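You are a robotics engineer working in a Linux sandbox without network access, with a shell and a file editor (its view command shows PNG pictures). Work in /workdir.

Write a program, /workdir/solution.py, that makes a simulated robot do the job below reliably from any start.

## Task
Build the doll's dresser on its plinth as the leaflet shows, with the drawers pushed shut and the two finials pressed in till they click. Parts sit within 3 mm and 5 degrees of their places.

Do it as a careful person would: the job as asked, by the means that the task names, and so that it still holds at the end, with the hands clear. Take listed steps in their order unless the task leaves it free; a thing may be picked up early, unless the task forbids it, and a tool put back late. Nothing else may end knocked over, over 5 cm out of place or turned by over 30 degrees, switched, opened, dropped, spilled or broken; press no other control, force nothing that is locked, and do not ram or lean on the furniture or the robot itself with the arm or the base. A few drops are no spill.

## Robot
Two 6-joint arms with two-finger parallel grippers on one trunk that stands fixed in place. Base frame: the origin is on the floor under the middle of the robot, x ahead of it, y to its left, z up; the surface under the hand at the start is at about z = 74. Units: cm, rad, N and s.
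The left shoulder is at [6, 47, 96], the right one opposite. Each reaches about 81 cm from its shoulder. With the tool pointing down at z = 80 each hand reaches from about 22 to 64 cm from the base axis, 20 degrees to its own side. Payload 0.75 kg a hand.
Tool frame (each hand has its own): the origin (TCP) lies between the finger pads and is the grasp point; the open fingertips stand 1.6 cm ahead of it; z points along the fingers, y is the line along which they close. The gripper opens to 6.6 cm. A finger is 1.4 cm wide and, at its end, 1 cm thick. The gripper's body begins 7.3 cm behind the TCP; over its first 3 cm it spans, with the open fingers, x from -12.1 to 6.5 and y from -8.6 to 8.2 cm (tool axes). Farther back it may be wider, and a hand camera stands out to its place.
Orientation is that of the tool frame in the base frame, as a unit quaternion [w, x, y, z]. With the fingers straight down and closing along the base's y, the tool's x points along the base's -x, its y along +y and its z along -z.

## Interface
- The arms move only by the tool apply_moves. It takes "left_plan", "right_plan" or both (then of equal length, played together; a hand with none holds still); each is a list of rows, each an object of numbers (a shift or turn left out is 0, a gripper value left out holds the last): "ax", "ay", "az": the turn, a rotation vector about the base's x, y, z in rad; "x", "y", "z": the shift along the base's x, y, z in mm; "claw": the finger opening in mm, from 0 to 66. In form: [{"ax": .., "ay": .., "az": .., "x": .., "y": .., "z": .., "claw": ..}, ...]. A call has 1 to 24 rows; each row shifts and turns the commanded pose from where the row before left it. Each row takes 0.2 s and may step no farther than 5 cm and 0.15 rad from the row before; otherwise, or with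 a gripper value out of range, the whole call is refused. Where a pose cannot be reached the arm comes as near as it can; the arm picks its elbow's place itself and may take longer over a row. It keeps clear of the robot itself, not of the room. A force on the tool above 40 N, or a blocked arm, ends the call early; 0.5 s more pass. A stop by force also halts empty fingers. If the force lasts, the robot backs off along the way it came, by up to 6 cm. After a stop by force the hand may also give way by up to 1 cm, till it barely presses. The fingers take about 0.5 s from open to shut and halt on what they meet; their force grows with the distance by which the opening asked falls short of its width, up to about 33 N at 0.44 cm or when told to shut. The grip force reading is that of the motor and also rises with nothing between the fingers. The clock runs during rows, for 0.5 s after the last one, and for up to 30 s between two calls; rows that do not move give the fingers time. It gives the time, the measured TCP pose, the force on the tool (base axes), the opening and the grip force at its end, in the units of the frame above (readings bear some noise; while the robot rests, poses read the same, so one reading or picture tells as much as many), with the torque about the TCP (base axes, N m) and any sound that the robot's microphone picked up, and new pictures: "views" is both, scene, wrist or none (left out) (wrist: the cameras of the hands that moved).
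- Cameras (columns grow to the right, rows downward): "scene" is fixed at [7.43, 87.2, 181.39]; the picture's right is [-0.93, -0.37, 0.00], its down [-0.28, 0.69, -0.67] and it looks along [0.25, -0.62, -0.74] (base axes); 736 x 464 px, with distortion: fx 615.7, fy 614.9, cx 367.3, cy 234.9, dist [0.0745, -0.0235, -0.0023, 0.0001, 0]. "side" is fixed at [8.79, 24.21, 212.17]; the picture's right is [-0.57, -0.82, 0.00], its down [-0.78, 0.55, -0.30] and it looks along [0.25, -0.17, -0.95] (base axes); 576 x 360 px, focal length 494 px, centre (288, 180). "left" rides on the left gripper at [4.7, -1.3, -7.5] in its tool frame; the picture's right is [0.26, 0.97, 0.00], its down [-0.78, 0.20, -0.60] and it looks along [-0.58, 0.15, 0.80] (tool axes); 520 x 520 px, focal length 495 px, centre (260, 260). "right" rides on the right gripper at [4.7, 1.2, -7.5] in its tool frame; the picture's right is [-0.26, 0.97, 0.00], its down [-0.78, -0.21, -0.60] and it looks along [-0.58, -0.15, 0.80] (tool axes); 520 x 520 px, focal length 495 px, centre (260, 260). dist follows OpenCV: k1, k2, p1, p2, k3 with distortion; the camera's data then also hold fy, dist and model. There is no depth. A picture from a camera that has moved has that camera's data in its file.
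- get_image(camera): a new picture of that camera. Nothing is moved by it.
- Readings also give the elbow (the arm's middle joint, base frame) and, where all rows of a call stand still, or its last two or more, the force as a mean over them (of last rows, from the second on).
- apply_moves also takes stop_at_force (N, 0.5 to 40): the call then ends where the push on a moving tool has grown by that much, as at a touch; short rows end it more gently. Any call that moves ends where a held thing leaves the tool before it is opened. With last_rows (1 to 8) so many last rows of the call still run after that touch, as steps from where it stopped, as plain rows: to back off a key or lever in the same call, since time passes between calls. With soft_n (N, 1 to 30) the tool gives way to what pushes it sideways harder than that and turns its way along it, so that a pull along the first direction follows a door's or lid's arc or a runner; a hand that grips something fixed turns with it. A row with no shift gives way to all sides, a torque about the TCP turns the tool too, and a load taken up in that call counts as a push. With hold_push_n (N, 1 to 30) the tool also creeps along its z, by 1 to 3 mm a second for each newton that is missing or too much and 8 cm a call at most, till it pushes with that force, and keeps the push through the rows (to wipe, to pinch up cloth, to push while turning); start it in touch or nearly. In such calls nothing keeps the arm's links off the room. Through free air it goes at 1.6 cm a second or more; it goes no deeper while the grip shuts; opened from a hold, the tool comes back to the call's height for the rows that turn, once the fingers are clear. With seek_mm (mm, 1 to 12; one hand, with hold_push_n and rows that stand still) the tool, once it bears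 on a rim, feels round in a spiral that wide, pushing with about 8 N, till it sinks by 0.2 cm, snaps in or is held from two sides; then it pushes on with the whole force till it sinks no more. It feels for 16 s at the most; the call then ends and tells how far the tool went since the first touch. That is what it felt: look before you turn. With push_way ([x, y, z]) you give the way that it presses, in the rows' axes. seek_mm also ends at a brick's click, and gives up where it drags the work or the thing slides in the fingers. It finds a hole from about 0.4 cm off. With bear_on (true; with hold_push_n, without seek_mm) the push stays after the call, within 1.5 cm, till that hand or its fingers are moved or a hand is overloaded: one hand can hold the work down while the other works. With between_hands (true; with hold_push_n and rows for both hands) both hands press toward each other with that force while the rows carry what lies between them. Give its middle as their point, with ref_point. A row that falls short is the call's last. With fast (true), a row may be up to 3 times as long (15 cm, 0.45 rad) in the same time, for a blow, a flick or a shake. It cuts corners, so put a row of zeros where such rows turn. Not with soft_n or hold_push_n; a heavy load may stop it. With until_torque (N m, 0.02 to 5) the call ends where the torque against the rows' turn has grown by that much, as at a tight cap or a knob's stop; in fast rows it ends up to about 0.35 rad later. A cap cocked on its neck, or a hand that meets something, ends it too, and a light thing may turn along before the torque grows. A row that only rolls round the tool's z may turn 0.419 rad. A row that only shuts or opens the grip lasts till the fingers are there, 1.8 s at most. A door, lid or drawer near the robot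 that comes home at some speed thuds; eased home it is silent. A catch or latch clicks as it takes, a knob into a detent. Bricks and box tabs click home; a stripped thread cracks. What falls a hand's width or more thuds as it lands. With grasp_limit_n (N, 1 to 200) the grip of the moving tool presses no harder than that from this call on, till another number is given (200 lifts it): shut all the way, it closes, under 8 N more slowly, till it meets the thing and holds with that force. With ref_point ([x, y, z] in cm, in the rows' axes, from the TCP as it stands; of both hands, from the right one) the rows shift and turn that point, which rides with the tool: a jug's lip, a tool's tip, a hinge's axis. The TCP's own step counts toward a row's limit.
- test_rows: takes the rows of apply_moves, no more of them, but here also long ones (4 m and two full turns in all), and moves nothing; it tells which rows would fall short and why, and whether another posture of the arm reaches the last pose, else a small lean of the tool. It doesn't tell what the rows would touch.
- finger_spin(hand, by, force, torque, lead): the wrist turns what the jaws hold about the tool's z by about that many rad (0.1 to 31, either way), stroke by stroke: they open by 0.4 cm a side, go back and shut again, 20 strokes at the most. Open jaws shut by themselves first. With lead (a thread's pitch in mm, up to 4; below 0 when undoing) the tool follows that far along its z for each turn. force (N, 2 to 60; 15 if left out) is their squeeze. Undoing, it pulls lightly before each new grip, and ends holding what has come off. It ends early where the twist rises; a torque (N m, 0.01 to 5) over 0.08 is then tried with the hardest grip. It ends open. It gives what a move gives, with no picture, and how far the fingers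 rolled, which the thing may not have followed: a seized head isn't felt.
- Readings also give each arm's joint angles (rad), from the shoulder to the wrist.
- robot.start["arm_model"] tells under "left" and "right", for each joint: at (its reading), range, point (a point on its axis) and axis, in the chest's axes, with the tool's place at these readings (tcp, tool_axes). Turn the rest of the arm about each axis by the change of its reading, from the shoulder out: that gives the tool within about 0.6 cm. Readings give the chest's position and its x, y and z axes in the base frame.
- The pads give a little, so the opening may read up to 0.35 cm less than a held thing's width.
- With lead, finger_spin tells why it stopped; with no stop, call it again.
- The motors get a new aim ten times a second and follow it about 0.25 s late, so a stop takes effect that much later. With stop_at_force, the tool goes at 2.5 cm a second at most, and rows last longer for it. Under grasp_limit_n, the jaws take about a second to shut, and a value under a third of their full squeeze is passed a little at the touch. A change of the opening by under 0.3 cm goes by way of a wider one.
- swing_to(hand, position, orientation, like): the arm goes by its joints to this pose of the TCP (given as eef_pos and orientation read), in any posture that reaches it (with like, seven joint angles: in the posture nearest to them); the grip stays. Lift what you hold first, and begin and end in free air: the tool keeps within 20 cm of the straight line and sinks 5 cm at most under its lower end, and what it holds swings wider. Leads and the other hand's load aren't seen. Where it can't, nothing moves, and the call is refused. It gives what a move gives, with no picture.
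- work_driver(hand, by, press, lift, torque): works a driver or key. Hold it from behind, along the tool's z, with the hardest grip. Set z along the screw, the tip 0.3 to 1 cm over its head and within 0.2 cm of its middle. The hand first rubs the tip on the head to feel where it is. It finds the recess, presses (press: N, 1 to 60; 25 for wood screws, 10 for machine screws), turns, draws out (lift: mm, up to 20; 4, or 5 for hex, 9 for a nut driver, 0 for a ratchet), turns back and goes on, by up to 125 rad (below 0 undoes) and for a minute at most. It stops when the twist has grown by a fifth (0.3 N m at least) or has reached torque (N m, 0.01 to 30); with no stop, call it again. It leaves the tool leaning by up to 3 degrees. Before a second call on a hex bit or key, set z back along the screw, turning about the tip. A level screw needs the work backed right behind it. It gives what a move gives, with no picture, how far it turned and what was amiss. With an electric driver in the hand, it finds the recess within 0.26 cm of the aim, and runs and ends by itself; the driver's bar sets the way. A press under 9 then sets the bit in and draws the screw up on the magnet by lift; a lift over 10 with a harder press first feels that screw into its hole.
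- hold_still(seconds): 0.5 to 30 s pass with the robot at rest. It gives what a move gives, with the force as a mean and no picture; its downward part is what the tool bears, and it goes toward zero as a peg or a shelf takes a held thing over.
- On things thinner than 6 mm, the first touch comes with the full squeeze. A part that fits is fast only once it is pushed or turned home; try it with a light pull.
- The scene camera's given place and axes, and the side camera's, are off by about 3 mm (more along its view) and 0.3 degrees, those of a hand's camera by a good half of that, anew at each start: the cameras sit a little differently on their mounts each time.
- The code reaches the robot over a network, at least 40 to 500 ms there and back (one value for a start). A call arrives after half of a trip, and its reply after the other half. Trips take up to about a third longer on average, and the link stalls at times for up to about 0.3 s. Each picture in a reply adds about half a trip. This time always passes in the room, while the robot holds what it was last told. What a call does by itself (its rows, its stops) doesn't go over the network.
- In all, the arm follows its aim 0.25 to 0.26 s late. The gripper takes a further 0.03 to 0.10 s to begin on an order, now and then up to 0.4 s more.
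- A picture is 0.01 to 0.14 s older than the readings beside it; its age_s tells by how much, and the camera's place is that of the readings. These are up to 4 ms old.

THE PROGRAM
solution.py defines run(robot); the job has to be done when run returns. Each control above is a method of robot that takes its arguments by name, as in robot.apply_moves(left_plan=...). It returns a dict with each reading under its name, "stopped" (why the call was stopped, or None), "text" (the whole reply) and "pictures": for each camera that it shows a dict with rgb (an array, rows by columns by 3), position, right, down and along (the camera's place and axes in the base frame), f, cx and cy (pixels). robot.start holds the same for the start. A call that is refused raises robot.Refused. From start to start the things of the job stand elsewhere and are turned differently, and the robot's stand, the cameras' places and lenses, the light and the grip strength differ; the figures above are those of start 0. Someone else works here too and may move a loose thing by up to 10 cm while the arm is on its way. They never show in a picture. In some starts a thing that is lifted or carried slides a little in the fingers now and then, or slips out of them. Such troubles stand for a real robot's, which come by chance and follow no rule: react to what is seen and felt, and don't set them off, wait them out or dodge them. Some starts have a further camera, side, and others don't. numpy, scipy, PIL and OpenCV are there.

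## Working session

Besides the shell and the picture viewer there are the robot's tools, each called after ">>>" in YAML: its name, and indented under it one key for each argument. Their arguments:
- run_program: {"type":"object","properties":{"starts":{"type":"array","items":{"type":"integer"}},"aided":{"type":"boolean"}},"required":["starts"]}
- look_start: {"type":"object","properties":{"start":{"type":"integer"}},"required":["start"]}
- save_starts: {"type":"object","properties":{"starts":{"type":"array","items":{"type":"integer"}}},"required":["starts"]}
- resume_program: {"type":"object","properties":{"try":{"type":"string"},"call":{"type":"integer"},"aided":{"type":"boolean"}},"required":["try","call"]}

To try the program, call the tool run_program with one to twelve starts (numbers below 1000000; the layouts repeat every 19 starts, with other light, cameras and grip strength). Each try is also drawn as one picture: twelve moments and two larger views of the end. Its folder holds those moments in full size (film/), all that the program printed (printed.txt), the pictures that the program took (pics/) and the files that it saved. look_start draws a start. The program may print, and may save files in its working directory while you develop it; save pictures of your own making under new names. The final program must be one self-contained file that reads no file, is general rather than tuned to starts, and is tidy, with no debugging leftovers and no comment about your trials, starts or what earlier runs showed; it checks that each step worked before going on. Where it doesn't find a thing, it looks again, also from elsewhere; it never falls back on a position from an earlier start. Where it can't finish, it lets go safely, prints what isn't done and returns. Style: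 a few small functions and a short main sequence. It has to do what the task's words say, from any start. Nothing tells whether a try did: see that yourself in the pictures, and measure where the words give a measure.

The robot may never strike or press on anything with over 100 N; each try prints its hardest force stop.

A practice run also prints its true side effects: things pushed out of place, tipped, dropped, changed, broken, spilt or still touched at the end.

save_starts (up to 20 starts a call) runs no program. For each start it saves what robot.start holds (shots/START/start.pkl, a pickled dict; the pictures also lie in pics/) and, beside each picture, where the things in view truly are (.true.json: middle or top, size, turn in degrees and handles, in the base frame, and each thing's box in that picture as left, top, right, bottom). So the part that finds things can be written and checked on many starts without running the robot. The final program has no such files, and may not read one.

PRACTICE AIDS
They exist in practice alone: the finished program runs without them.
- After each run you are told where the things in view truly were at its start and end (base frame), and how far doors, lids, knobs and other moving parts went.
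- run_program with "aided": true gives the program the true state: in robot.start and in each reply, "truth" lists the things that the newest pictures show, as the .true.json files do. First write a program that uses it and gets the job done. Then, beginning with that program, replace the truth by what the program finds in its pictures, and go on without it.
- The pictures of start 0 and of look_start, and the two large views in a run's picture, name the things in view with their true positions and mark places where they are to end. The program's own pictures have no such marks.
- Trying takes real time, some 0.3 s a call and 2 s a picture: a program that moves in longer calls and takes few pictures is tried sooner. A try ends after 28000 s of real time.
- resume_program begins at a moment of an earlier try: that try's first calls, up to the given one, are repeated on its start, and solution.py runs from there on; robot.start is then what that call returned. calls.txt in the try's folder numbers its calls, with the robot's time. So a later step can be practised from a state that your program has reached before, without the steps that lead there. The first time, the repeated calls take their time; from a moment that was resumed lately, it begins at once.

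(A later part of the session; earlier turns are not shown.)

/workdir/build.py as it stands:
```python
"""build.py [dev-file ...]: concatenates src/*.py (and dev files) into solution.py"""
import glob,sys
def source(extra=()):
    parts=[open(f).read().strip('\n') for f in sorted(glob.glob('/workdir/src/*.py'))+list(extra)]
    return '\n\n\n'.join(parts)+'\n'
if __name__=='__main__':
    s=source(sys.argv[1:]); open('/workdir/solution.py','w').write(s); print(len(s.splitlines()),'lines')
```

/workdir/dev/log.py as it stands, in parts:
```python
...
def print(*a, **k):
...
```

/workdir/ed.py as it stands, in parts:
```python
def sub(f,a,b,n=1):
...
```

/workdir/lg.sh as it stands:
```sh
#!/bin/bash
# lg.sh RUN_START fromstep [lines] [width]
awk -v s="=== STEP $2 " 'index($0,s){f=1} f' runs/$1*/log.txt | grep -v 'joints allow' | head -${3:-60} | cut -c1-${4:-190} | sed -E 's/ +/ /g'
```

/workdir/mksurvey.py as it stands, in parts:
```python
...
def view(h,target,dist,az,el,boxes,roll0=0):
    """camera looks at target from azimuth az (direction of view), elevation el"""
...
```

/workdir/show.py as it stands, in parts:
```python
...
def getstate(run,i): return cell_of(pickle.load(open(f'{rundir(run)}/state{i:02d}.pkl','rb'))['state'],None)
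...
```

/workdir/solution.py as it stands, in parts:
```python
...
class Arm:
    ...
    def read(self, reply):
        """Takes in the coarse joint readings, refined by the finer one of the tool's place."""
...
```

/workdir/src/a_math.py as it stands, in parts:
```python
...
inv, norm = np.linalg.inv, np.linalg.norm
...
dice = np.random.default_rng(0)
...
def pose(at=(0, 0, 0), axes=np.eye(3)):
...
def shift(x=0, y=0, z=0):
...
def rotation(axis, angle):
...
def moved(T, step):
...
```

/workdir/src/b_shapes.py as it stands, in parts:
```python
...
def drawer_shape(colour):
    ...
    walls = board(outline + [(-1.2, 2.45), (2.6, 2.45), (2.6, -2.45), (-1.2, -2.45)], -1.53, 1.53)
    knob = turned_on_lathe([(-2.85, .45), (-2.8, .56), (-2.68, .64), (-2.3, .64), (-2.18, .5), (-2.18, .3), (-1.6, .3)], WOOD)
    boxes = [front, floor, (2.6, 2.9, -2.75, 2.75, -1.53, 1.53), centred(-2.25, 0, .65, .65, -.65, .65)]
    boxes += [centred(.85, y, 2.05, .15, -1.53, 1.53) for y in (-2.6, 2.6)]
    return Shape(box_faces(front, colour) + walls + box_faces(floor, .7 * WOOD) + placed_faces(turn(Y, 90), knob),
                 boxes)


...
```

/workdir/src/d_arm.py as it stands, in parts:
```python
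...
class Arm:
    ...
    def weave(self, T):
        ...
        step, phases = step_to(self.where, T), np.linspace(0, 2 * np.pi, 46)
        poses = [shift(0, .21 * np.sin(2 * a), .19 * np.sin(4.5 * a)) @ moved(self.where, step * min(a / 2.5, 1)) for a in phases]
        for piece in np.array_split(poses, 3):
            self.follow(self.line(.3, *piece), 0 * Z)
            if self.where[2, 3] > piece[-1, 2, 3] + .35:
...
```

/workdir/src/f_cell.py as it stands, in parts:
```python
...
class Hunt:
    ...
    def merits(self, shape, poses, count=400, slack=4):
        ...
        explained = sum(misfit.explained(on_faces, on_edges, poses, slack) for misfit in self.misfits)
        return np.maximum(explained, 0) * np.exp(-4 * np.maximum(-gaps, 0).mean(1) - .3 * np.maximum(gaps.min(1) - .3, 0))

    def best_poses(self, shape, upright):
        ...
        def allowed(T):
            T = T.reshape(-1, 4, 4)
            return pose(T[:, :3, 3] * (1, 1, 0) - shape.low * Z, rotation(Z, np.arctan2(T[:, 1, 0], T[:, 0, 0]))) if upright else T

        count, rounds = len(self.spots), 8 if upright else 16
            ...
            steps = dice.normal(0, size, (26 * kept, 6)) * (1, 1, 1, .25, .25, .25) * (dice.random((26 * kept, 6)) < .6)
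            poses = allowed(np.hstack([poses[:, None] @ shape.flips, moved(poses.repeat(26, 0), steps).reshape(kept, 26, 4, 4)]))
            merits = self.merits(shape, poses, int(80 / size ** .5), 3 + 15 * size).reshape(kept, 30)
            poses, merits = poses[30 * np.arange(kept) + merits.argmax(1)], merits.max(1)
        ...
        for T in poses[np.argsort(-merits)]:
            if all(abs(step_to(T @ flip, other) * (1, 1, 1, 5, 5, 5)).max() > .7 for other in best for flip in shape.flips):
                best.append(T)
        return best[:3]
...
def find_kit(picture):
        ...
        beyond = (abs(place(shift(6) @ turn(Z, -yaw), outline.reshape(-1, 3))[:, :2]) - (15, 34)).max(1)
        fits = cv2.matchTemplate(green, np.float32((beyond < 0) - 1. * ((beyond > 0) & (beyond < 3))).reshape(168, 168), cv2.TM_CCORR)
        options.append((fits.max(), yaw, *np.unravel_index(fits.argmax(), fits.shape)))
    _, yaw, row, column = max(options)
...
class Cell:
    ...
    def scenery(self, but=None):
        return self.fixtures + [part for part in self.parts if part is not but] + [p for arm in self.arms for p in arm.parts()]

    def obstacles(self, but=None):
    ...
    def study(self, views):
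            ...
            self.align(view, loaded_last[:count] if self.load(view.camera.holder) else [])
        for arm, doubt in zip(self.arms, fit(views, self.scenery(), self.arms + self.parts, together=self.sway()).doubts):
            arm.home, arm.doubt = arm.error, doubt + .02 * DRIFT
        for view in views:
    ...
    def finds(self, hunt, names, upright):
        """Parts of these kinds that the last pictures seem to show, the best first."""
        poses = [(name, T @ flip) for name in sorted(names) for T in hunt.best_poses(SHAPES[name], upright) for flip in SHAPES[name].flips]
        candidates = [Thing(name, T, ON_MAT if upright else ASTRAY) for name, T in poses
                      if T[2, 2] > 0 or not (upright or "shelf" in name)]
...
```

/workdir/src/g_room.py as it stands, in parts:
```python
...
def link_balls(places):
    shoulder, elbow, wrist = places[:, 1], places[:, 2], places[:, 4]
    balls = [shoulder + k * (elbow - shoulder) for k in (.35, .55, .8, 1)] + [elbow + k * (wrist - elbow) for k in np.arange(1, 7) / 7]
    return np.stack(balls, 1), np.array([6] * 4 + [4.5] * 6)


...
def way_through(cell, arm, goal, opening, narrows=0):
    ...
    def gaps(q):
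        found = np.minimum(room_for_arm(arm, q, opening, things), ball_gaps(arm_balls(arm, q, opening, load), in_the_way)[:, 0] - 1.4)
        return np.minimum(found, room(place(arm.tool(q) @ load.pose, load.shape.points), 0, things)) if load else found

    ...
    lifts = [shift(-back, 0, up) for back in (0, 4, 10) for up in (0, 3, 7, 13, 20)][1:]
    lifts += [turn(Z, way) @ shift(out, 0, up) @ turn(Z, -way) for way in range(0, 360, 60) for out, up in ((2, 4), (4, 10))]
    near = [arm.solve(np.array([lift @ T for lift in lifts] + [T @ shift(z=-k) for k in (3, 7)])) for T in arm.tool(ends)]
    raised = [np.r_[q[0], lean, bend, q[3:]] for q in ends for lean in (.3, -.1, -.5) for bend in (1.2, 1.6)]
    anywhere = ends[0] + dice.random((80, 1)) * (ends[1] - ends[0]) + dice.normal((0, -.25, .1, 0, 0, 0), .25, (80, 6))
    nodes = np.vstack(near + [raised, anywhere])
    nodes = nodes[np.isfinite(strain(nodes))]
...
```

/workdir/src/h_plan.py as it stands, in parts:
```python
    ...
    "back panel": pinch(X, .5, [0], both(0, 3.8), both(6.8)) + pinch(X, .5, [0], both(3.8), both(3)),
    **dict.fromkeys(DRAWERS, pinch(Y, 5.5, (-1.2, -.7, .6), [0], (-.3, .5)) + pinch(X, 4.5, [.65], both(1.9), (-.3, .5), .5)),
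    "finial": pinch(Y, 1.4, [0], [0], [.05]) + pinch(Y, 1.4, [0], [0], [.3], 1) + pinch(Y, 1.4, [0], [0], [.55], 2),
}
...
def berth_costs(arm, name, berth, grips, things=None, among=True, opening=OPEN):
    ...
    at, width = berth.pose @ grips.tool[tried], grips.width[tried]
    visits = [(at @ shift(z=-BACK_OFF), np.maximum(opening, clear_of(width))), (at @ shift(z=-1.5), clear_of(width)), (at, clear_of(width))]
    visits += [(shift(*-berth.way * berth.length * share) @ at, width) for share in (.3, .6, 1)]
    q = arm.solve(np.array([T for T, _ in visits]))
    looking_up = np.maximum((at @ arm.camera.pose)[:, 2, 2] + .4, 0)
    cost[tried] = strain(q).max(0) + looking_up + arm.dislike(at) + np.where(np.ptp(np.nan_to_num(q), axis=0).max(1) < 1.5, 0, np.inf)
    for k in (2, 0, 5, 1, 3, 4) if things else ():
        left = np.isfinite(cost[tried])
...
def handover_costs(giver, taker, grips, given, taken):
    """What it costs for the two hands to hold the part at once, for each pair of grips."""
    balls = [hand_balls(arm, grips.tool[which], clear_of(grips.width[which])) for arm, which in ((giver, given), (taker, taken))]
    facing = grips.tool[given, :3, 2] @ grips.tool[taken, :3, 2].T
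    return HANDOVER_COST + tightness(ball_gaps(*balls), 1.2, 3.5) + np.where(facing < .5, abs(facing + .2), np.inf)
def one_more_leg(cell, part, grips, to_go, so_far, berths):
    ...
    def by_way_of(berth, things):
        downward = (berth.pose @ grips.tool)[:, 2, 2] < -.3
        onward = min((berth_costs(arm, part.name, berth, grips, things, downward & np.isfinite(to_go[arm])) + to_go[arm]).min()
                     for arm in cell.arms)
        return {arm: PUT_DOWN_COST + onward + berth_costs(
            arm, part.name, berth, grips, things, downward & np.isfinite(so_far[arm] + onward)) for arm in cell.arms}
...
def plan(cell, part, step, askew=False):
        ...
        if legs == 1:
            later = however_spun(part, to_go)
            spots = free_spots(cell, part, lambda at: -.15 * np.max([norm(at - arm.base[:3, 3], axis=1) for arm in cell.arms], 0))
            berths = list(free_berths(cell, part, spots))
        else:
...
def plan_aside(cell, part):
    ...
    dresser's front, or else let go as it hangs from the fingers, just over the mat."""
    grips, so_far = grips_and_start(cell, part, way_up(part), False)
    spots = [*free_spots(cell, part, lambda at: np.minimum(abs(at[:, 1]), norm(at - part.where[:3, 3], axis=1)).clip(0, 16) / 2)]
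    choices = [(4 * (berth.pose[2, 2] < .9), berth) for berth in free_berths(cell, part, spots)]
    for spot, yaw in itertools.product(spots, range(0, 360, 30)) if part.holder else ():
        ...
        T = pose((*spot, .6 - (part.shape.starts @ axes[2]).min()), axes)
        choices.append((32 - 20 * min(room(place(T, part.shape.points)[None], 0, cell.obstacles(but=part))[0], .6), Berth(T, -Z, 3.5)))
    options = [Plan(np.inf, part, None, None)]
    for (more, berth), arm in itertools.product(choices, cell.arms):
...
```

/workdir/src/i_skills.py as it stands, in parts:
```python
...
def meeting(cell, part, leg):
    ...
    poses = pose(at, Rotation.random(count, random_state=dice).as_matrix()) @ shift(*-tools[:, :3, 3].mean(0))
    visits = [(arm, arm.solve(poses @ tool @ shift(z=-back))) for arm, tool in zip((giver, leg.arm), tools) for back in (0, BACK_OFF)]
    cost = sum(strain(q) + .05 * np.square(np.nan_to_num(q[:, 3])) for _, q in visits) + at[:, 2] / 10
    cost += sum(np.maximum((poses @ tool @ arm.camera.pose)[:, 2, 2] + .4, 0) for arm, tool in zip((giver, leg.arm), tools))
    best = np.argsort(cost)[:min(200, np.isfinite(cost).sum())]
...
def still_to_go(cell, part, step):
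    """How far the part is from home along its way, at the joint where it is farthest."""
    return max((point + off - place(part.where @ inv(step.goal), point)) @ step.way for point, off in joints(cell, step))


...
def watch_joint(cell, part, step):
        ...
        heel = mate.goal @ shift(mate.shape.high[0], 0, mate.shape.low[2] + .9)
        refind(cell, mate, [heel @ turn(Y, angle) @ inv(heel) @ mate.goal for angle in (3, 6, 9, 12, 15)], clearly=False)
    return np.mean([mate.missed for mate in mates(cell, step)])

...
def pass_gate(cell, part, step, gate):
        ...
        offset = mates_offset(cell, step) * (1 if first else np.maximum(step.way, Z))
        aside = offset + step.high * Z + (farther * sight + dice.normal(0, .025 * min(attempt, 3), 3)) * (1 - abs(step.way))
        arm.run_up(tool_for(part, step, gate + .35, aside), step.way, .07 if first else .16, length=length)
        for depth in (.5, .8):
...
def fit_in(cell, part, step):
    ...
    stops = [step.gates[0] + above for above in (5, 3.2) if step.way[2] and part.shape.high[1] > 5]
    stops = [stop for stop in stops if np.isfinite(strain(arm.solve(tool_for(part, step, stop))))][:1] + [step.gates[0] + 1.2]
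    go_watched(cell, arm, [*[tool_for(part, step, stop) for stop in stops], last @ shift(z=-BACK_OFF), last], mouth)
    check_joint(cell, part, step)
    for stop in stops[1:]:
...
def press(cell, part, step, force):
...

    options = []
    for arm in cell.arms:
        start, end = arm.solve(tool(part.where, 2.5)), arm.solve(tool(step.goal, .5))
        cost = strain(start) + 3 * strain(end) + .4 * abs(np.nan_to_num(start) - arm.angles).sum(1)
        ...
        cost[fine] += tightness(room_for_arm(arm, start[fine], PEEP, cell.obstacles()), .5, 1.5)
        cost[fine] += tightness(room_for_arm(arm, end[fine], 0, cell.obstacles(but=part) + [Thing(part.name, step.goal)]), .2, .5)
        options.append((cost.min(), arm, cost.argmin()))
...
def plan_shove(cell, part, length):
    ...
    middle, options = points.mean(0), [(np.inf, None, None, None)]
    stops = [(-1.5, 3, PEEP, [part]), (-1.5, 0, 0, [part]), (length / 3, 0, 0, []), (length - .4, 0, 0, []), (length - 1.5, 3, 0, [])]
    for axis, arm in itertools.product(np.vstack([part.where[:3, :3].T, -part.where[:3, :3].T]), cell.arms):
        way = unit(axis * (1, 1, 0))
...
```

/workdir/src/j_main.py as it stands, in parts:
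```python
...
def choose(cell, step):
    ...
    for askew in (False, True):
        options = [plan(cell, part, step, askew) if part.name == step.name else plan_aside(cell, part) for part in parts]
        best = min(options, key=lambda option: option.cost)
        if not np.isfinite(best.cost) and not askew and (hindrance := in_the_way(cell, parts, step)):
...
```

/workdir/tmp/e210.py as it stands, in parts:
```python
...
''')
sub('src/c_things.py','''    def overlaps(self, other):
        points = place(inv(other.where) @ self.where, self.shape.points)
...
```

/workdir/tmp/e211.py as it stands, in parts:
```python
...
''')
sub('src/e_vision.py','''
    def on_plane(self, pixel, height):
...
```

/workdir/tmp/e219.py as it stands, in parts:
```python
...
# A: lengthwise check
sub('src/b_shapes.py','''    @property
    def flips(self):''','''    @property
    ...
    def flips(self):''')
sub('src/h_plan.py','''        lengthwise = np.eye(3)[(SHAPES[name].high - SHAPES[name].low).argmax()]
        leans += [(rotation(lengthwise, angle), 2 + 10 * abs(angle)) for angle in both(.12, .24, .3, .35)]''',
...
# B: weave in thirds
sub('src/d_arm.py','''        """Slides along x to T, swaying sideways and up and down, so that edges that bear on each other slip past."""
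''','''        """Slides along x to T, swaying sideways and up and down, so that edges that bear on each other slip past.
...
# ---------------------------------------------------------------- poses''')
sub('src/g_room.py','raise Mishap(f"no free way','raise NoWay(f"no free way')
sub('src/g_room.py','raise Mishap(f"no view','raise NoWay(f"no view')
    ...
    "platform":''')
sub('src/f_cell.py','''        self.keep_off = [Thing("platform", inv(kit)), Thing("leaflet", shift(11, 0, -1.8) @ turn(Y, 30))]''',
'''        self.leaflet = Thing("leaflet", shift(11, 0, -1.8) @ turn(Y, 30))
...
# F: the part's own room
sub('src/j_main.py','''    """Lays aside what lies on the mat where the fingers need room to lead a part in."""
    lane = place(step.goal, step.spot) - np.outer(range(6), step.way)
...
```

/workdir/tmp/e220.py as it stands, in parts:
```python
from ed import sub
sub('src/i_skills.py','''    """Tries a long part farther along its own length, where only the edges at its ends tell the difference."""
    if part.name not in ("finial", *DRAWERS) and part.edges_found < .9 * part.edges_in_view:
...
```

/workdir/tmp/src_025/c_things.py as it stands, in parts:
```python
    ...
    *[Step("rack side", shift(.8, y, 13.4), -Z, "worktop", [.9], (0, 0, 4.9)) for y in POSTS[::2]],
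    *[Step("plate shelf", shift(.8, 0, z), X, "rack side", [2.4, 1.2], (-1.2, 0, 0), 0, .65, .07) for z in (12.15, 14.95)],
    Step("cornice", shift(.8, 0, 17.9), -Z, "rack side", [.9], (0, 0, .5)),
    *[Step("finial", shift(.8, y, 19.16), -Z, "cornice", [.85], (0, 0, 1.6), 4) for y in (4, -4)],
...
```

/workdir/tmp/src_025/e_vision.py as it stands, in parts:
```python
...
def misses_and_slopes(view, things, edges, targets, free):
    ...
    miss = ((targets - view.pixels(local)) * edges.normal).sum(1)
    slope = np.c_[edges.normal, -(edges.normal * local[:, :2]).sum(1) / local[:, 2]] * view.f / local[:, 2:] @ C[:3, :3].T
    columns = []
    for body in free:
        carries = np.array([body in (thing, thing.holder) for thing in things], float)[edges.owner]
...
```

```bash
cd /workdir && export OMP_NUM_THREADS=1 OPENBLAS_NUM_THREADS=1 && (python3 fake.py 0 drop=3,12 > tmp/fake_ref.out 2>&1; cp runs/fake0_start0/log.txt tmp/fake_ref.log) & sleep 8; cd /workdir && cat > tmp/e221.py <<'E'
from ed import sub
sub('src/b_shapes.py','''    knob = turned_on_lathe([(-2.85, .45), (-2.8, .56), (-2.68, .64), (-2.3, .64), (-2.18, .5), (-2.18, .3), (-1.6, .3)], WOOD)
''','''    profile = [(-2.85, .45), (-2.8, .56), (-2.68, .64), (-2.3, .64), (-2.18, .5), (-2.18, .3), (-1.6, .3)]
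    knob = placed_faces(turn(Y, 90), turned_on_lathe(profile, WOOD))
''')
sub('src/b_shapes.py','''box_faces(floor, .7 * WOOD) + placed_faces(turn(Y, 90), knob),
                 boxes)''','''box_faces(floor, .7 * WOOD) + knob, boxes)''')
sub('src/c_things.py','''0, .65, .07) for z in (12.15, 14.95)],''','''0, .65, .07)
      for z in (12.15, 14.95)],''')
sub('src/d_arm.py','''        poses = [shift(0, .21 * np.sin(2 * a), .19 * np.sin(4.5 * a)) @ moved(self.where, step * min(a / 2.5, 1)) for a in phases]
''','''        poses = [shift(0, .21 * np.sin(2 * a), .19 * np.sin(4.5 * a)) @ moved(self.where, step * min(a / 2.5, 1))
                 for a in phases]
''')
sub('src/e_vision.py','''    slope = np.c_[edges.normal, -(edges.normal * local[:, :2]).sum(1) / local[:, 2]] * view.f / local[:, 2:] @ C[:3, :3].T
''','''    slope = np.c_[edges.normal, -(edges.normal * local[:, :2]).sum(1) / local[:, 2]] * view.f / local[:, 2:]
    slope = slope @ C[:3, :3].T
''')
sub('src/f_cell.py','''        return np.maximum(explained, 0) * np.exp(-4 * np.maximum(-gaps, 0).mean(1) - .3 * np.maximum(gaps.min(1) - .3, 0))
''','''        sticking, hovering = np.maximum(-gaps, 0).mean(1), np.maximum(gaps.min(1) - .3, 0)
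        return np.maximum(explained, 0) * np.exp(-4 * sticking - .3 * hovering)
''')
sub('src/f_cell.py','''            return pose(T[:, :3, 3] * (1, 1, 0) - shape.low * Z, rotation(Z, np.arctan2(T[:, 1, 0], T[:, 0, 0]))) if upright else T
''','''            if not upright:
                return T
            return pose(T[:, :3, 3] * (1, 1, 0) - shape.low * Z, rotation(Z, np.arctan2(T[:, 1, 0], T[:, 0, 0])))
''')
sub('src/f_cell.py','''            poses = allowed(np.hstack([poses[:, None] @ shape.flips, moved(poses.repeat(26, 0), steps).reshape(kept, 26, 4, 4)]))
''','''            stepped = moved(poses.repeat(26, 0), steps).reshape(kept, 26, 4, 4)
            poses = allowed(np.hstack([poses[:, None] @ shape.flips, stepped]))
''')
sub('src/f_cell.py','''            if all(abs(step_to(T @ flip, other) * (1, 1, 1, 5, 5, 5)).max() > .7 for other in best for flip in shape.flips):
''','''            steps = (step_to(T @ flip, other) * (1, 1, 1, 5, 5, 5) for other in best for flip in shape.flips)
            if all(abs(step).max() > .7 for step in steps):
''')
sub('src/f_cell.py','''        fits = cv2.matchTemplate(green, np.float32((beyond < 0) - 1. * ((beyond > 0) & (beyond < 3))).reshape(168, 168), cv2.TM_CCORR)
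''','''        template = np.float32((beyond < 0) - 1. * ((beyond > 0) & (beyond < 3))).reshape(168, 168)
        fits = cv2.matchTemplate(green, template, cv2.TM_CCORR)
''')
sub('src/f_cell.py','''        return self.fixtures + [part for part in self.parts if part is not but] + [p for arm in self.arms for p in arm.parts()]
''','''        hands = [piece for arm in self.arms for piece in arm.parts()]
        return self.fixtures + [part for part in self.parts if part is not but] + hands
''')
sub('src/f_cell.py','''        for arm, doubt in zip(self.arms, fit(views, self.scenery(), self.arms + self.parts, together=self.sway()).doubts):
''','''        doubts = fit(views, self.scenery(), self.arms + self.parts, together=self.sway()).doubts
        for arm, doubt in zip(self.arms, doubts):
''')
sub('src/f_cell.py','''for T in hunt.best_poses(SHAPES[name], upright) for flip in SHAPES[name].flips]''','''for T in hunt.best_poses(SHAPES[name], upright)
                 for flip in SHAPES[name].flips]''')
sub('src/g_room.py','''(.35, .55, .8, 1)] + [elbow + k * (wrist - elbow) for k in np.arange(1, 7) / 7]
''','''(.35, .55, .8, 1)]
    balls += [elbow + k * (wrist - elbow) for k in np.arange(1, 7) / 7]
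''')
sub('src/g_room.py','''        found = np.minimum(room_for_arm(arm, q, opening, things), ball_gaps(arm_balls(arm, q, opening, load), in_the_way)[:, 0] - 1.4)
''','''        to_other = ball_gaps(arm_balls(arm, q, opening, load), in_the_way)[:, 0] - 1.4
        found = np.minimum(room_for_arm(arm, q, opening, things), to_other)
''')
sub('src/g_room.py','''turn(Z, -way) for way in range(0, 360, 60) for out, up in ((2, 4), (4, 10))]
    near = [arm.solve(np.array([lift @ T for lift in lifts] + [T @ shift(z=-k) for k in (3, 7)])) for T in arm.tool(ends)]
''','''turn(Z, -way)
              for way in range(0, 360, 60) for out, up in ((2, 4), (4, 10))]
    near = [arm.solve(np.array([lift @ T for lift in lifts] + [T @ shift(z=-k) for k in (3, 7)]))
            for T in arm.tool(ends)]
''')
sub('src/h_plan.py','''(-.3, .5)) + pinch(X, 4.5, [.65], both(1.9), (-.3, .5), .5)),''','''(-.3, .5))
                    + pinch(X, 4.5, [.65], both(1.9), (-.3, .5), .5)),''')
sub('src/h_plan.py','''clear_of(width))), (at @ shift(z=-1.5), clear_of(width)), (at, clear_of(width))]''','''clear_of(width))),
              (at @ shift(z=-1.5), clear_of(width)), (at, clear_of(width))]''')
sub('src/h_plan.py','''    cost[tried] = strain(q).max(0) + looking_up + arm.dislike(at) + np.where(np.ptp(np.nan_to_num(q), axis=0).max(1) < 1.5, 0, np.inf)
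''','''    flailing = np.where(np.ptp(np.nan_to_num(q), axis=0).max(1) < 1.5, 0, np.inf)
    cost[tried] = strain(q).max(0) + looking_up + arm.dislike(at) + flailing
''')
sub('src/h_plan.py','''clear_of(grips.width[which])) for arm, which in ((giver, given), (taker, taken))]''','''clear_of(grips.width[which]))
             for arm, which in ((giver, given), (taker, taken))]''')
sub('src/h_plan.py','''        onward = min((berth_costs(arm, part.name, berth, grips, things, downward & np.isfinite(to_go[arm])) + to_go[arm]).min()
                     for arm in cell.arms)
''','''        onward = min(np.min(to_go[arm] + berth_costs(
            arm, part.name, berth, grips, things, downward & np.isfinite(to_go[arm]))) for arm in cell.arms)
''')
sub('src/h_plan.py','''            later = however_spun(part, to_go)
            spots = free_spots(cell, part, lambda at: -.15 * np.max([norm(at - arm.base[:3, 3], axis=1) for arm in cell.arms], 0))
''','''            later, shoulders = however_spun(part, to_go), [arm.base[:3, 3] for arm in cell.arms]
            spots = free_spots(cell, part, lambda at: -.15 * norm(at[:, None] - shoulders, axis=2).max(1))
''')
sub('src/h_plan.py','''    grips, so_far = grips_and_start(cell, part, way_up(part), False)
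    spots = [*free_spots(cell, part, lambda at: np.minimum(abs(at[:, 1]), norm(at - part.where[:3, 3], axis=1)).clip(0, 16) / 2)]
''','''    def remoteness(at):
        return np.minimum(abs(at[:, 1]), norm(at - part.where[:3, 3], axis=1)).clip(0, 16) / 2

    grips, so_far = grips_and_start(cell, part, way_up(part), False)
    spots = list(free_spots(cell, part, remoteness))
''')
sub('src/h_plan.py','''        choices.append((32 - 20 * min(room(place(T, part.shape.points)[None], 0, cell.obstacles(but=part))[0], .6), Berth(T, -Z, 3.5)))
''','''        gap = room(place(T, part.shape.points)[None], 0, cell.obstacles(but=part))[0]
        choices.append((32 - 20 * min(gap, .6), Berth(T, -Z, 3.5)))
''')
sub('src/i_skills.py','''    visits = [(arm, arm.solve(poses @ tool @ shift(z=-back))) for arm, tool in zip((giver, leg.arm), tools) for back in (0, BACK_OFF)]
''','''    hands = list(zip((giver, leg.arm), tools))
    visits = [(arm, arm.solve(poses @ tool @ shift(z=-back))) for arm, tool in hands for back in (0, BACK_OFF)]
''')
sub('src/i_skills.py','''+ .4, 0) for arm, tool in zip((giver, leg.arm), tools))''','''+ .4, 0) for arm, tool in hands)''')
sub('src/i_skills.py','''    return max((point + off - place(part.where @ inv(step.goal), point)) @ step.way for point, off in joints(cell, step))
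''','''    displaced = part.where @ inv(step.goal)
    return max((point + off - place(displaced, point)) @ step.way for point, off in joints(cell, step))
''')
sub('src/i_skills.py','''        refind(cell, mate, [heel @ turn(Y, angle) @ inv(heel) @ mate.goal for angle in (3, 6, 9, 12, 15)], clearly=False)
''','''        refind(cell, mate, heel @ turn(Y, [3, 6, 9, 12, 15]) @ inv(heel) @ mate.goal, clearly=False)
''')
sub('src/i_skills.py','''        aside = offset + step.high * Z + (farther * sight + dice.normal(0, .025 * min(attempt, 3), 3)) * (1 - abs(step.way))
''','''        otherwise = farther * sight + dice.normal(0, .025 * min(attempt, 3), 3)
        aside = offset + step.high * Z + otherwise * (1 - abs(step.way))
''')
sub('src/i_skills.py','''tool_for(part, step, stop))))][:1] + [step.gates[0] + 1.2]
''','''tool_for(part, step, stop))))][:1]
    stops.append(step.gates[0] + 1.2)
''')
sub('src/i_skills.py','''    options = []
    for arm in cell.arms:
        start, end =''','''    options, once_home = [], cell.obstacles(but=part) + [Thing(part.name, step.goal)]
    for arm in cell.arms:
        start, end =''')
sub('src/i_skills.py','''end[fine], 0, cell.obstacles(but=part) + [Thing(part.name, step.goal)]), .2, .5)''','''end[fine], 0, once_home), .2, .5)''')
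sub('src/i_skills.py','''(length / 3, 0, 0, []), (length - .4''','''(length / 3, 0, 0, []),
             (length - .4''')
sub('src/j_main.py','''else plan_aside(cell, part) for part in parts]''','''else plan_aside(cell, part)
                   for part in parts]''')
E
PYTHONPATH=. python3 tmp/e221.py && awk 'length>120{print FILENAME":"FNR": "$0}' src/*.py; export OMP_NUM_THREADS=1 OPENBLAS_NUM_THREADS=1; sed 's/fake{S}/fakeb{S}/g' fake.py > fakeb.py; python3 fakeb.py 0 drop=3,12 > tmp/fake_new.out 2>&1; wait; cat tmp/fake_ref.out tmp/fake_new.out | cut -c1-700; diff tmp/fake_ref.log runs/fakeb0_start0/log.txt | head
```

```text
[592 1193s] real 217 cpu 215 step 16 | Trying again: the blue drawer has slipped out of the fingers. | The dresser is built.
[592 1193s] real 215 cpu 214 step 16 | Trying again: the blue drawer has slipped out of the fingers. | The dresser is built.
564c564
< [592 1193s] real 217 cpu 215
---
> [592 1193s] real 215 cpu 214
```

```bash
cd /workdir && export OMP_NUM_THREADS=1 OPENBLAS_NUM_THREADS=1 && python3 build.py && python3 - <<'E'
import ast,collections
src=open('solution.py').read(); t=ast.parse(src)
loads=collections.Counter(n.id for n in ast.walk(t) if isinstance(n,ast.Name) and isinstance(n.ctx,ast.Load))
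attrs=collections.Counter(n.attr for n in ast.walk(t) if isinstance(n,ast.Attribute) and isinstance(n.ctx,ast.Load))
for n in ast.walk(t):
    if isinstance(n,(ast.FunctionDef,ast.ClassDef)) and not loads[n.name] and not attrs[n.name]: print('unused def',n.name)
    if isinstance(n,ast.Attribute) and isinstance(n.ctx,ast.Store) and not attrs[n.attr]: print('unused attr',n.attr)
    if isinstance(n,ast.FunctionDef):
        L={m.id for m in ast.walk(n) if isinstance(m,ast.Name) and isinstance(m.ctx,ast.Load)}
        S={m.id for m in ast.walk(n) if isinstance(m,ast.Name) and isinstance(m.ctx,ast.Store)}|{a.arg for a in n.args.args}
        if S-L-{'_','self'}: print('unused local',n.name,S-L-{'_'})
for n in t.body:
    if isinstance(n,ast.Assign):
        for m in ast.walk(n.targets[0]):
            if isinstance(m,ast.Name) and not loads[m.id]: print('unused global',m.id)
import builtins
defined={n.id for n in ast.walk(t) if isinstance(n,ast.Name) and isinstance(n.ctx,ast.Store)}|{n.name for n in ast.walk(t) if isinstance(n,(ast.FunctionDef,ast.ClassDef))}|{n.arg for n in ast.walk(t) if isinstance(n,ast.arg)}|{(a.asname or a.name) for n in ast.walk(t) if isinstance(n,(ast.Import,ast.ImportFrom)) for a in n.names}|set(dir(builtins))|{'trouble'}
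print('undefined',set(loads)-defined)
E
cat dev/drop.py | cut -c1-200; (python3 fake.py 3 kind=1 > tmp/f1.out 2>&1 &  python3 fake.py 6 kind=2 > tmp/f2.out 2>&1; wait); cat tmp/f1.out tmp/f2.out | cut -c1-900
```

```text
2251 lines
unused def run
unused def __init__
unused def __init__
unused def __init__
unused def __init__
unused def __init__
unused def __init__
unused def __init__
undefined set()
ATTEMPTS = 5
CAP = 1500
_pick_up, _follow3, _advance3 = pick_up, Arm.follow, advance
ALL = list(STEPS)


def number(step):
    return [s is step for s in ALL].index(True)


def pick_up(cell, part, leg, berth):
    k = number(DEV['step'])
    if k in DEV['drops'] and part.name == DEV['step'].name:
        DEV['drop'] = part, part.where[:3, 3], DEV['luck'].uniform(1.5, 3) if part.name == 'back panel' else DEV['luck'].uniform(2, 7), k
    return _pick_up(cell, part, leg, berth)


def follow(arm, path, force=None, opening=None):
    if DEV.get('drop') and DEV['drop'][0].holder is arm:
        part, start, far, k = DEV['drop']
        gone = norm((arm.tool(np.array(path)) @ part.pose)[:, :3, 3] - start, axis=1) > far
        if gone.any():
            DEV['drop'] = None
            DEV['drops'].remove(k)
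            _follow3(arm, path[:gone.argmax() + 1], force, opening)
            say('DROP', part.name, part.where[:3, 3] - start)
            arm.send([arm.at_ease()], min(part.width + 1.6, OPEN), wait=4)
            arm.grip(0)
            raise arm.snag('stopped: injected drop')
    return _follow3(arm, path, force, opening)


Arm.follow = follow


def advance(cell):
    if DEV['t'] > CAP: raise SystemError('time cap')
    step = cell.open_steps[0]
    k = number(step)
    if k in DEV['shoves'] and not cell.held and not cell.setbacks:
        DEV['shoves'].remove(k)
        survey(cell)
        DEV['step'] = step
        with contextlib.suppress(Mishap):
            shove(cell, loose(cell, step.name)[0])
    return _advance3(cell)


def dev_run(robot):
    DEV['luck'] = luck = np.random.default_rng(int(abs(sum(robot.start['left_joint angles']) * 1e3 + sum(robot.start['right_eef_pos']) * 1e4)))
    kinds = [(range(6), range(6)), ((0, 2, 4, 10, 11, 12, 13, 14), (10, 11, 12, 13, 14)), ((0, 2, 4, 10, 11, 14, 15, 16), (4, 14, 15, 16)),
             ((0, 1, 2, 3, 6, 7, 8, 9), (3, 6, 7, 8, 9))]
    steps, drops = kinds[KIND if 'KIND' in globals() else luck.choice(4, p=(.32, .28, .25, .15))]
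    STEPS[:], DEV['drops'] = [ALL[k] for k in steps], list(drops)
    DEV['shoves'] = [k for k in (3, 6, 12, 14) if k in drops and luck.random() < .3]
    DEV['drops'] = [k for k in drops if k not in DEV['shoves']]
    say('DROPS', DEV['drops'], 'SHOVES', DEV['shoves'])
    cell = set_up(robot)
    while cell.open_steps:
        build(cell)
        if cell.open_steps:
            print('SKIP', cell.open_steps[0].name)
            stand_clear(cell)
            step = cell.open_steps[0]
            STEPS[:], cell.setbacks = [s for s in STEPS if s is not step], 0
            for name in cell.lost: KIT[name] = sum(p.name == name for p in cell.parts)
    print('end')
[406 889s] real 257 cpu 256 step 7 | Trying again: the left arm stopped: injected drop. | Trying again: the rack side is not where it was. | Trying again: the left arm stopped: injected drop. | Trying again: the left arm stopped: injected drop. | Trying again: the left arm stopped: injected drop. | end
numpy/_core/fromnumeric.py:3860: RuntimeWarning: Mean of empty slice.
  return _methods._mean(a, axis=axis, dtype=dtype,
numpy/_core/_methods.py:144: RuntimeWarning: invalid value encountered in scalar divide
  ret = ret.dtype.type(ret / rcount)
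[143 331s] real 211 cpu 208 step 2 | 117, in bring
    fit_in(cell, part, step)
    ~~~~~~^^^^^^^^^^^^^^^^^^
  File "/workdir/tmp/_fake6.py", line 2386, in outer
    return inner(*a, **k)
  File "/workdir/tmp/_fake6.py", line 1971, in fit_in
    if still_to_go(cell, part, step) > gate - .3:
       ~~~~~~~~~~~^^^^^^^^^^^^^^^^^^
  File "/workdir/tmp/_fake6.py", line 1890, in still_to_go
    return max((point + off - place(displaced, point)) @ step.way for point, off in joints(cell, step))
ValueError: max() iterable argument is empty
```

```bash
cd /workdir && grep -E "PRINT|shove|DROP|MISHAP|===|search" runs/fake6_start6/log.txt | cut -c1-220 | head -60; echo; grep -E "PRINT|shove|DROP|MISHAP|===|search" runs/fake3_start3/log.txt | cut -c1-200 | head -40
```

```text
[0 0s] DROPS [4, 14, 15, 16] SHOVES []
[1 0s] === STEP 0 cupboard side
[4 3s]      search ['blue drawer', 'red drawer'] -> ['red drawer [-9.28 28.2   1.54] [ -0.  -0. -22.]'] clues []
[7 7s]      search ['blue drawer', 'red drawer'] -> ['blue drawer [-17.44 -30.8    1.52] [0. 0. 0.]', 'blue drawer [ -8.48 -30.79   1.52] [-0.  0.  0.]'] clues [[-10.4, -4.6, 3.6]]
[11 14s]      search ['red drawer'] -> ['red drawer [-11.33  -3.41   1.55] [  0.   0. -15.]'] clues []
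[32 50s] === STEP 1 cupboard side
[54 94s] === STEP 2 worktop
[54 94s] shove worktop at [  5.2 -18.2   1.3]
[64 120s] PRINT Trying again: the worktop could not be brought to its place as it lay.
[68 126s]      search ['worktop'] -> ['worktop [  5.18 -18.18   1.3 ] [ 0. -0.  0.]'] clues []
[68 126s] shove worktop at [  5.18 -18.18   1.3 ]
[77 146s] PRINT Trying again: the worktop could not be brought to its place as it lay.
[84 168s]      search ['worktop'] -> ['worktop [  5.17 -18.21   1.3 ] [0. 0. 0.]'] clues []
[84 168s] shove worktop at [  5.17 -18.21   1.3 ]
[93 188s] PRINT Trying again: the worktop could not be brought to its place as it lay.
[100 211s]      search ['worktop'] -> ['worktop [  5.17 -18.21   1.3 ] [ 0.  0. -0.]'] clues []
[100 211s] shove worktop at [  5.17 -18.21   1.3 ]
[110 237s] PRINT Trying again: the worktop could not be brought to its place as it lay.
[116 256s]      search ['worktop'] -> ['worktop [  5.18 -18.19   1.31] [ 0. -0. -0.]'] clues []
[116 256s] shove worktop at [  5.18 -18.19   1.31]
[126 282s] PRINT Trying again: the worktop could not be brought to its place as it lay.
[126 282s] PRINT SKIP worktop
[143 331s] PRINT   ~~~~~~~^^^^^^

[0 0s] DROPS [10, 11, 12, 13] SHOVES [14]
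[1 0s] === STEP 0 cupboard side
[4 4s]      search ['blue drawer', 'red drawer'] -> ['red drawer [-6.49 28.79  1.53] [ -0.   0. -27.]'] clues []
[7 7s]      search ['blue drawer', 'red drawer'] -> ['blue drawer [-17.45 -30.82   1.53] [-0.  0. -0.]', 'blue drawer [ -8.48 -30.8    1.53] [-0. -0. -0.]'] clues []
[9 10s]      search ['red drawer'] -> ['red drawer [-15.8   -4.49   1.53] [  0.   0. -83.]'] clues []
[29 42s] === STEP 1 cupboard side
[49 76s] === STEP 2 worktop
[92 172s] === STEP 3 rack side
[100 196s] DROP rack side [-0.01 -0.02  2.43]
[102 199s] PRINT Trying again: the left arm stopped: injected drop.
[108 213s]      search ['rack side'] -> ['rack side [-17.    27.18   0.84] [-87.  -1.   3.]'] clues []
[130 256s] === STEP 4 rack side
[133 262s]      search ['rack side'] -> [] clues [[-16.6, 27.0, 0.5]]
[133 262s]    MISHAP in take the rack side is not where it was
[133 262s] PRINT Trying again: the rack side is not where it was.
[137 272s]      search ['rack side'] -> ['rack side [-16.6   26.98   0.29] [90.  0.  0.]'] clues []
[147 297s] DROP rack side [0.58 0.57 5.13]
[149 301s]    MISHAP in travel the left arm stopped: injected drop
[149 301s]    MISHAP in hand_over the left arm stopped: injected drop
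[149 301s] PRINT Trying again: the left arm stopped: injected drop.
[157 319s]      search ['rack side'] -> ['rack side [-16.    27.52   0.29] [90. -0. -0.]'] clues []
[214 461s] === STEP 5 plate shelf
[222 482s] DROP plate shelf [-0.01  0.02  2.68]
[224 485s] PRINT Trying again: the left arm stopped: injected drop.
[229 492s]      search ['plate shelf'] -> ['plate shelf [-17.52 -18.19   0.28] [ 0. -1.  0.]'] clues []
[267 567s] === STEP 6 plate shelf
[274 586s] DROP plate shelf [ 0.03 -0.02  2.35]
[276 590s] PRINT Trying again: the left arm stopped: injected drop.
[285 608s]      search ['plate shelf'] -> ['plate shelf [ 0.9  21.5   0.28] [ 0. -0. -0.]'] clues []
[360 789s] shove cornice at [-11.  -18.2   1.3]
[372 825s] === STEP 7 cornice
[376 835s]      search ['cornice'] -> ['cornice [-11.01 -18.21   1.3 ] [ 0. -0.  0.]'] clues []
[406 889s] PRINT end
```

```bash
cd /workdir && export OMP_NUM_THREADS=1 OPENBLAS_NUM_THREADS=1 && cat > tmp/t123.py <<'E'
import sys,glob; sys.path.insert(0,'/workdir')
from show import *
def desc(p): return f"{p.cost:.1f} {p.part.name} {p.leg and p.leg.arm.name} then {type(p.then).__name__} {p.then.pose[:3,3] if isinstance(p.then,Berth) else ''}"
for run,i in (('fake6_',2),('022_start63',4)):
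    c=getstate(run,i); step=STEPS[4]
    print(run,c.arms[0].kit[:3,3],[ (a.error[6:]) for a in c.arms],[(p.name,p.where[:2,3].round(1)) for p in c.parts if p.lying])
    part=loose(c,'worktop')[0]
    t=time.time(); print(desc(plan(c,part,step)),time.time()-t)
    grips,so=grips_and_start(c,part,way_out(part,step),False); print({a.name:(np.isfinite(v).sum(),v.min()) for a,v in so.items()})
    goal=Berth(step.goal,step.way,step.gates[0]+1.2)
    print({a.name:(np.isfinite(v).sum(),v.min()) for a in c.arms for v in [berth_costs(a,'worktop',goal,grips,c.obstacles(but=part),opening=0)]})
    keep=c.keep_off; c.keep_off=[k for k in keep if k.name!='clutter']; print('no clutter',desc(plan(c,part,step)))
E
python3 tmp/t123.py; ./lg.sh 022_start63 4 400 | grep -E "take|lay_down|hand_over|fit_in|===|PRINT" | head -12
```

```text
fake6_ [59.14 17.22 76.53] [array([ 0.08, -0.27,  0.04]), array([ 0.25, -0.33, -0.03])] [('red drawer', array([-9.3, 28.2])), ('blue drawer', array([-17.4, -30.8])), ('blue drawer', array([ -8.5, -30.8])), ('red drawer', array([-11.3,  -3.4]))]
inf worktop left then NoneType  1.388176679611206
{'left': (np.int64(0), np.float64(inf)), 'right': (np.int64(0), np.float64(inf))}
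{'left': (np.int64(256), np.float64(0.1111111640930238)), 'right': (np.int64(0), np.float64(inf))}
no clutter inf worktop left then NoneType 
022_start63 [59.33 17.74 75.92] [array([-0.21,  0.47, -0.69]), array([ 0.92, -0.12, -0.51])] [('red drawer', array([-9.4, 28.4])), ('blue drawer', array([-17.6, -31. ])), ('blue drawer', array([ -8.5, -31. ])), ('red drawer', array([-11.2,  -3.5]))]
inf worktop left then NoneType  1.1170971393585205
{'left': (np.int64(0), np.float64(inf)), 'right': (np.int64(0), np.float64(inf))}
{'left': (np.int64(240), np.float64(0.113942888013113)), 'right': (np.int64(0), np.float64(inf))}
no clutter inf worktop left then NoneType 
[168 447s] === STEP 4 worktop
[168 447s] take worktop at [ 5.2 -18.18 1.3 ] right w5.8 at [ 0. -6. 0.] z[ 0.24 0.77 -0.59] cam[-0.2 -0.6 -0.8]
[178 490s] hand_over 
[182 506s] take worktop at [-17.34 -14.05 9.2 ] left w5.8 at [0. 0. 0.] z[ 0. -0.74 -0.67] cam[ 0. -0.7 0.7]
[195 537s] fit_in worktop to [0. 0. 8.9]
[210 570s] === STEP 5 back panel
[210 570s] take back panel at [ 6.77 25.52 8.5 ] left w0.5 at [ 0. -3.8 6.8] z[ 0.1 -0.8 -0.59] cam[-0.1 0.6 -0.8]
[217 598s] MISHAP in take the fingers closed to 1.24 cm on the back panel
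[217 598s] PRINT Trying again: the fingers closed to 1.24 cm on the back panel.
[220 604s] take back panel at [ 6.81 25.51 8.5 ] left w0.5 at [ 0. -3.8 6.8] z[ 0.1 -0.8 -0.59] cam[-0.1 0.6 -0.8]
[228 625s] PRINT Trying again: the left arm stopped: stopped in row 8 (left hand): the held thing left the tool; the commanded pose is now the measured one.
[231 631s] fit_in back panel to [2.23 0. 8.9 ]
```

```bash
cd /workdir && export OMP_NUM_THREADS=1 OPENBLAS_NUM_THREADS=1 && cat > tmp/t123.py <<'E'
import sys,glob; sys.path.insert(0,'/workdir')
from show import *
def desc(p): return f"{p.cost:.1f} {p.part.name} {p.leg and p.leg.arm.name} then {type(p.then).__name__} {p.then.pose[:3,3] if isinstance(p.then,Berth) else ''}"
for run,i in (('fake6_',2),('022_start63',4)):
    c=getstate(run,i); step=STEPS[4]; a=c.arms[1]
    part=loose(c,'worktop')[0]
    print(run,'shoulder',a.base[:3,3]+a.error[6:])
    e0=a.error.copy()
    for d in (-1,-.5,0,.5,1):
        a.error=e0+np.r_[np.zeros(6),d*.8,d*.6,0]
        grips,so=grips_and_start(c,part,way_out(part,step),True)
        print(d,np.isfinite(so[a]).sum(),so[a].min(),desc(plan(c,part,step,True)))
    a.error=e0
    arm,way,route=plan_shove(c,part,4); print(arm.name,way)
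E
python3 tmp/t123.py; for d in runs/0*_start*; do s=${d##*start}; if [ $((s%19)) = 6 ]; then echo $d $(grep -h -A1 "=== STEP 4 worktop" $d/log.txt 2>/dev/null| tail -1 | cut -c1-150); fi; done
```

```text
fake6_ shoulder [-52.91 -64.54  19.43]
-1 0 inf inf worktop left then NoneType 
-0.5 0 inf inf worktop left then NoneType 
0 0 inf inf worktop left then NoneType 
0.5 0 inf inf worktop left then NoneType 
1 0 inf inf worktop left then NoneType 
right [-0.  1.  0.]
022_start63 shoulder [-52.5  -64.79  19.58]
-1 0 inf inf worktop left then NoneType 
-0.5 0 inf inf worktop left then NoneType 
0 0 inf inf worktop left then NoneType 
0.5 0 inf inf worktop left then NoneType 
1 0 inf inf worktop left then NoneType 
right [-0.  1.  0.]
runs/012_start25
runs/019_start44 [202 438s] take worktop at [ 5.2 -18.19 1.3 ] right w5.8 at [ 0. -6. 0.] z[ 0.24 0.77 -0.59] cam[-0.2 -0.6 -0.8]
runs/021_start44
runs/022_start63 [168 447s] take worktop at [ 5.2 -18.18 1.3 ] right w5.8 at [ 0. -6. 0.] z[ 0.24 0.77 -0.59] cam[-0.2 -0.6 -0.8]
runs/025_start120
```

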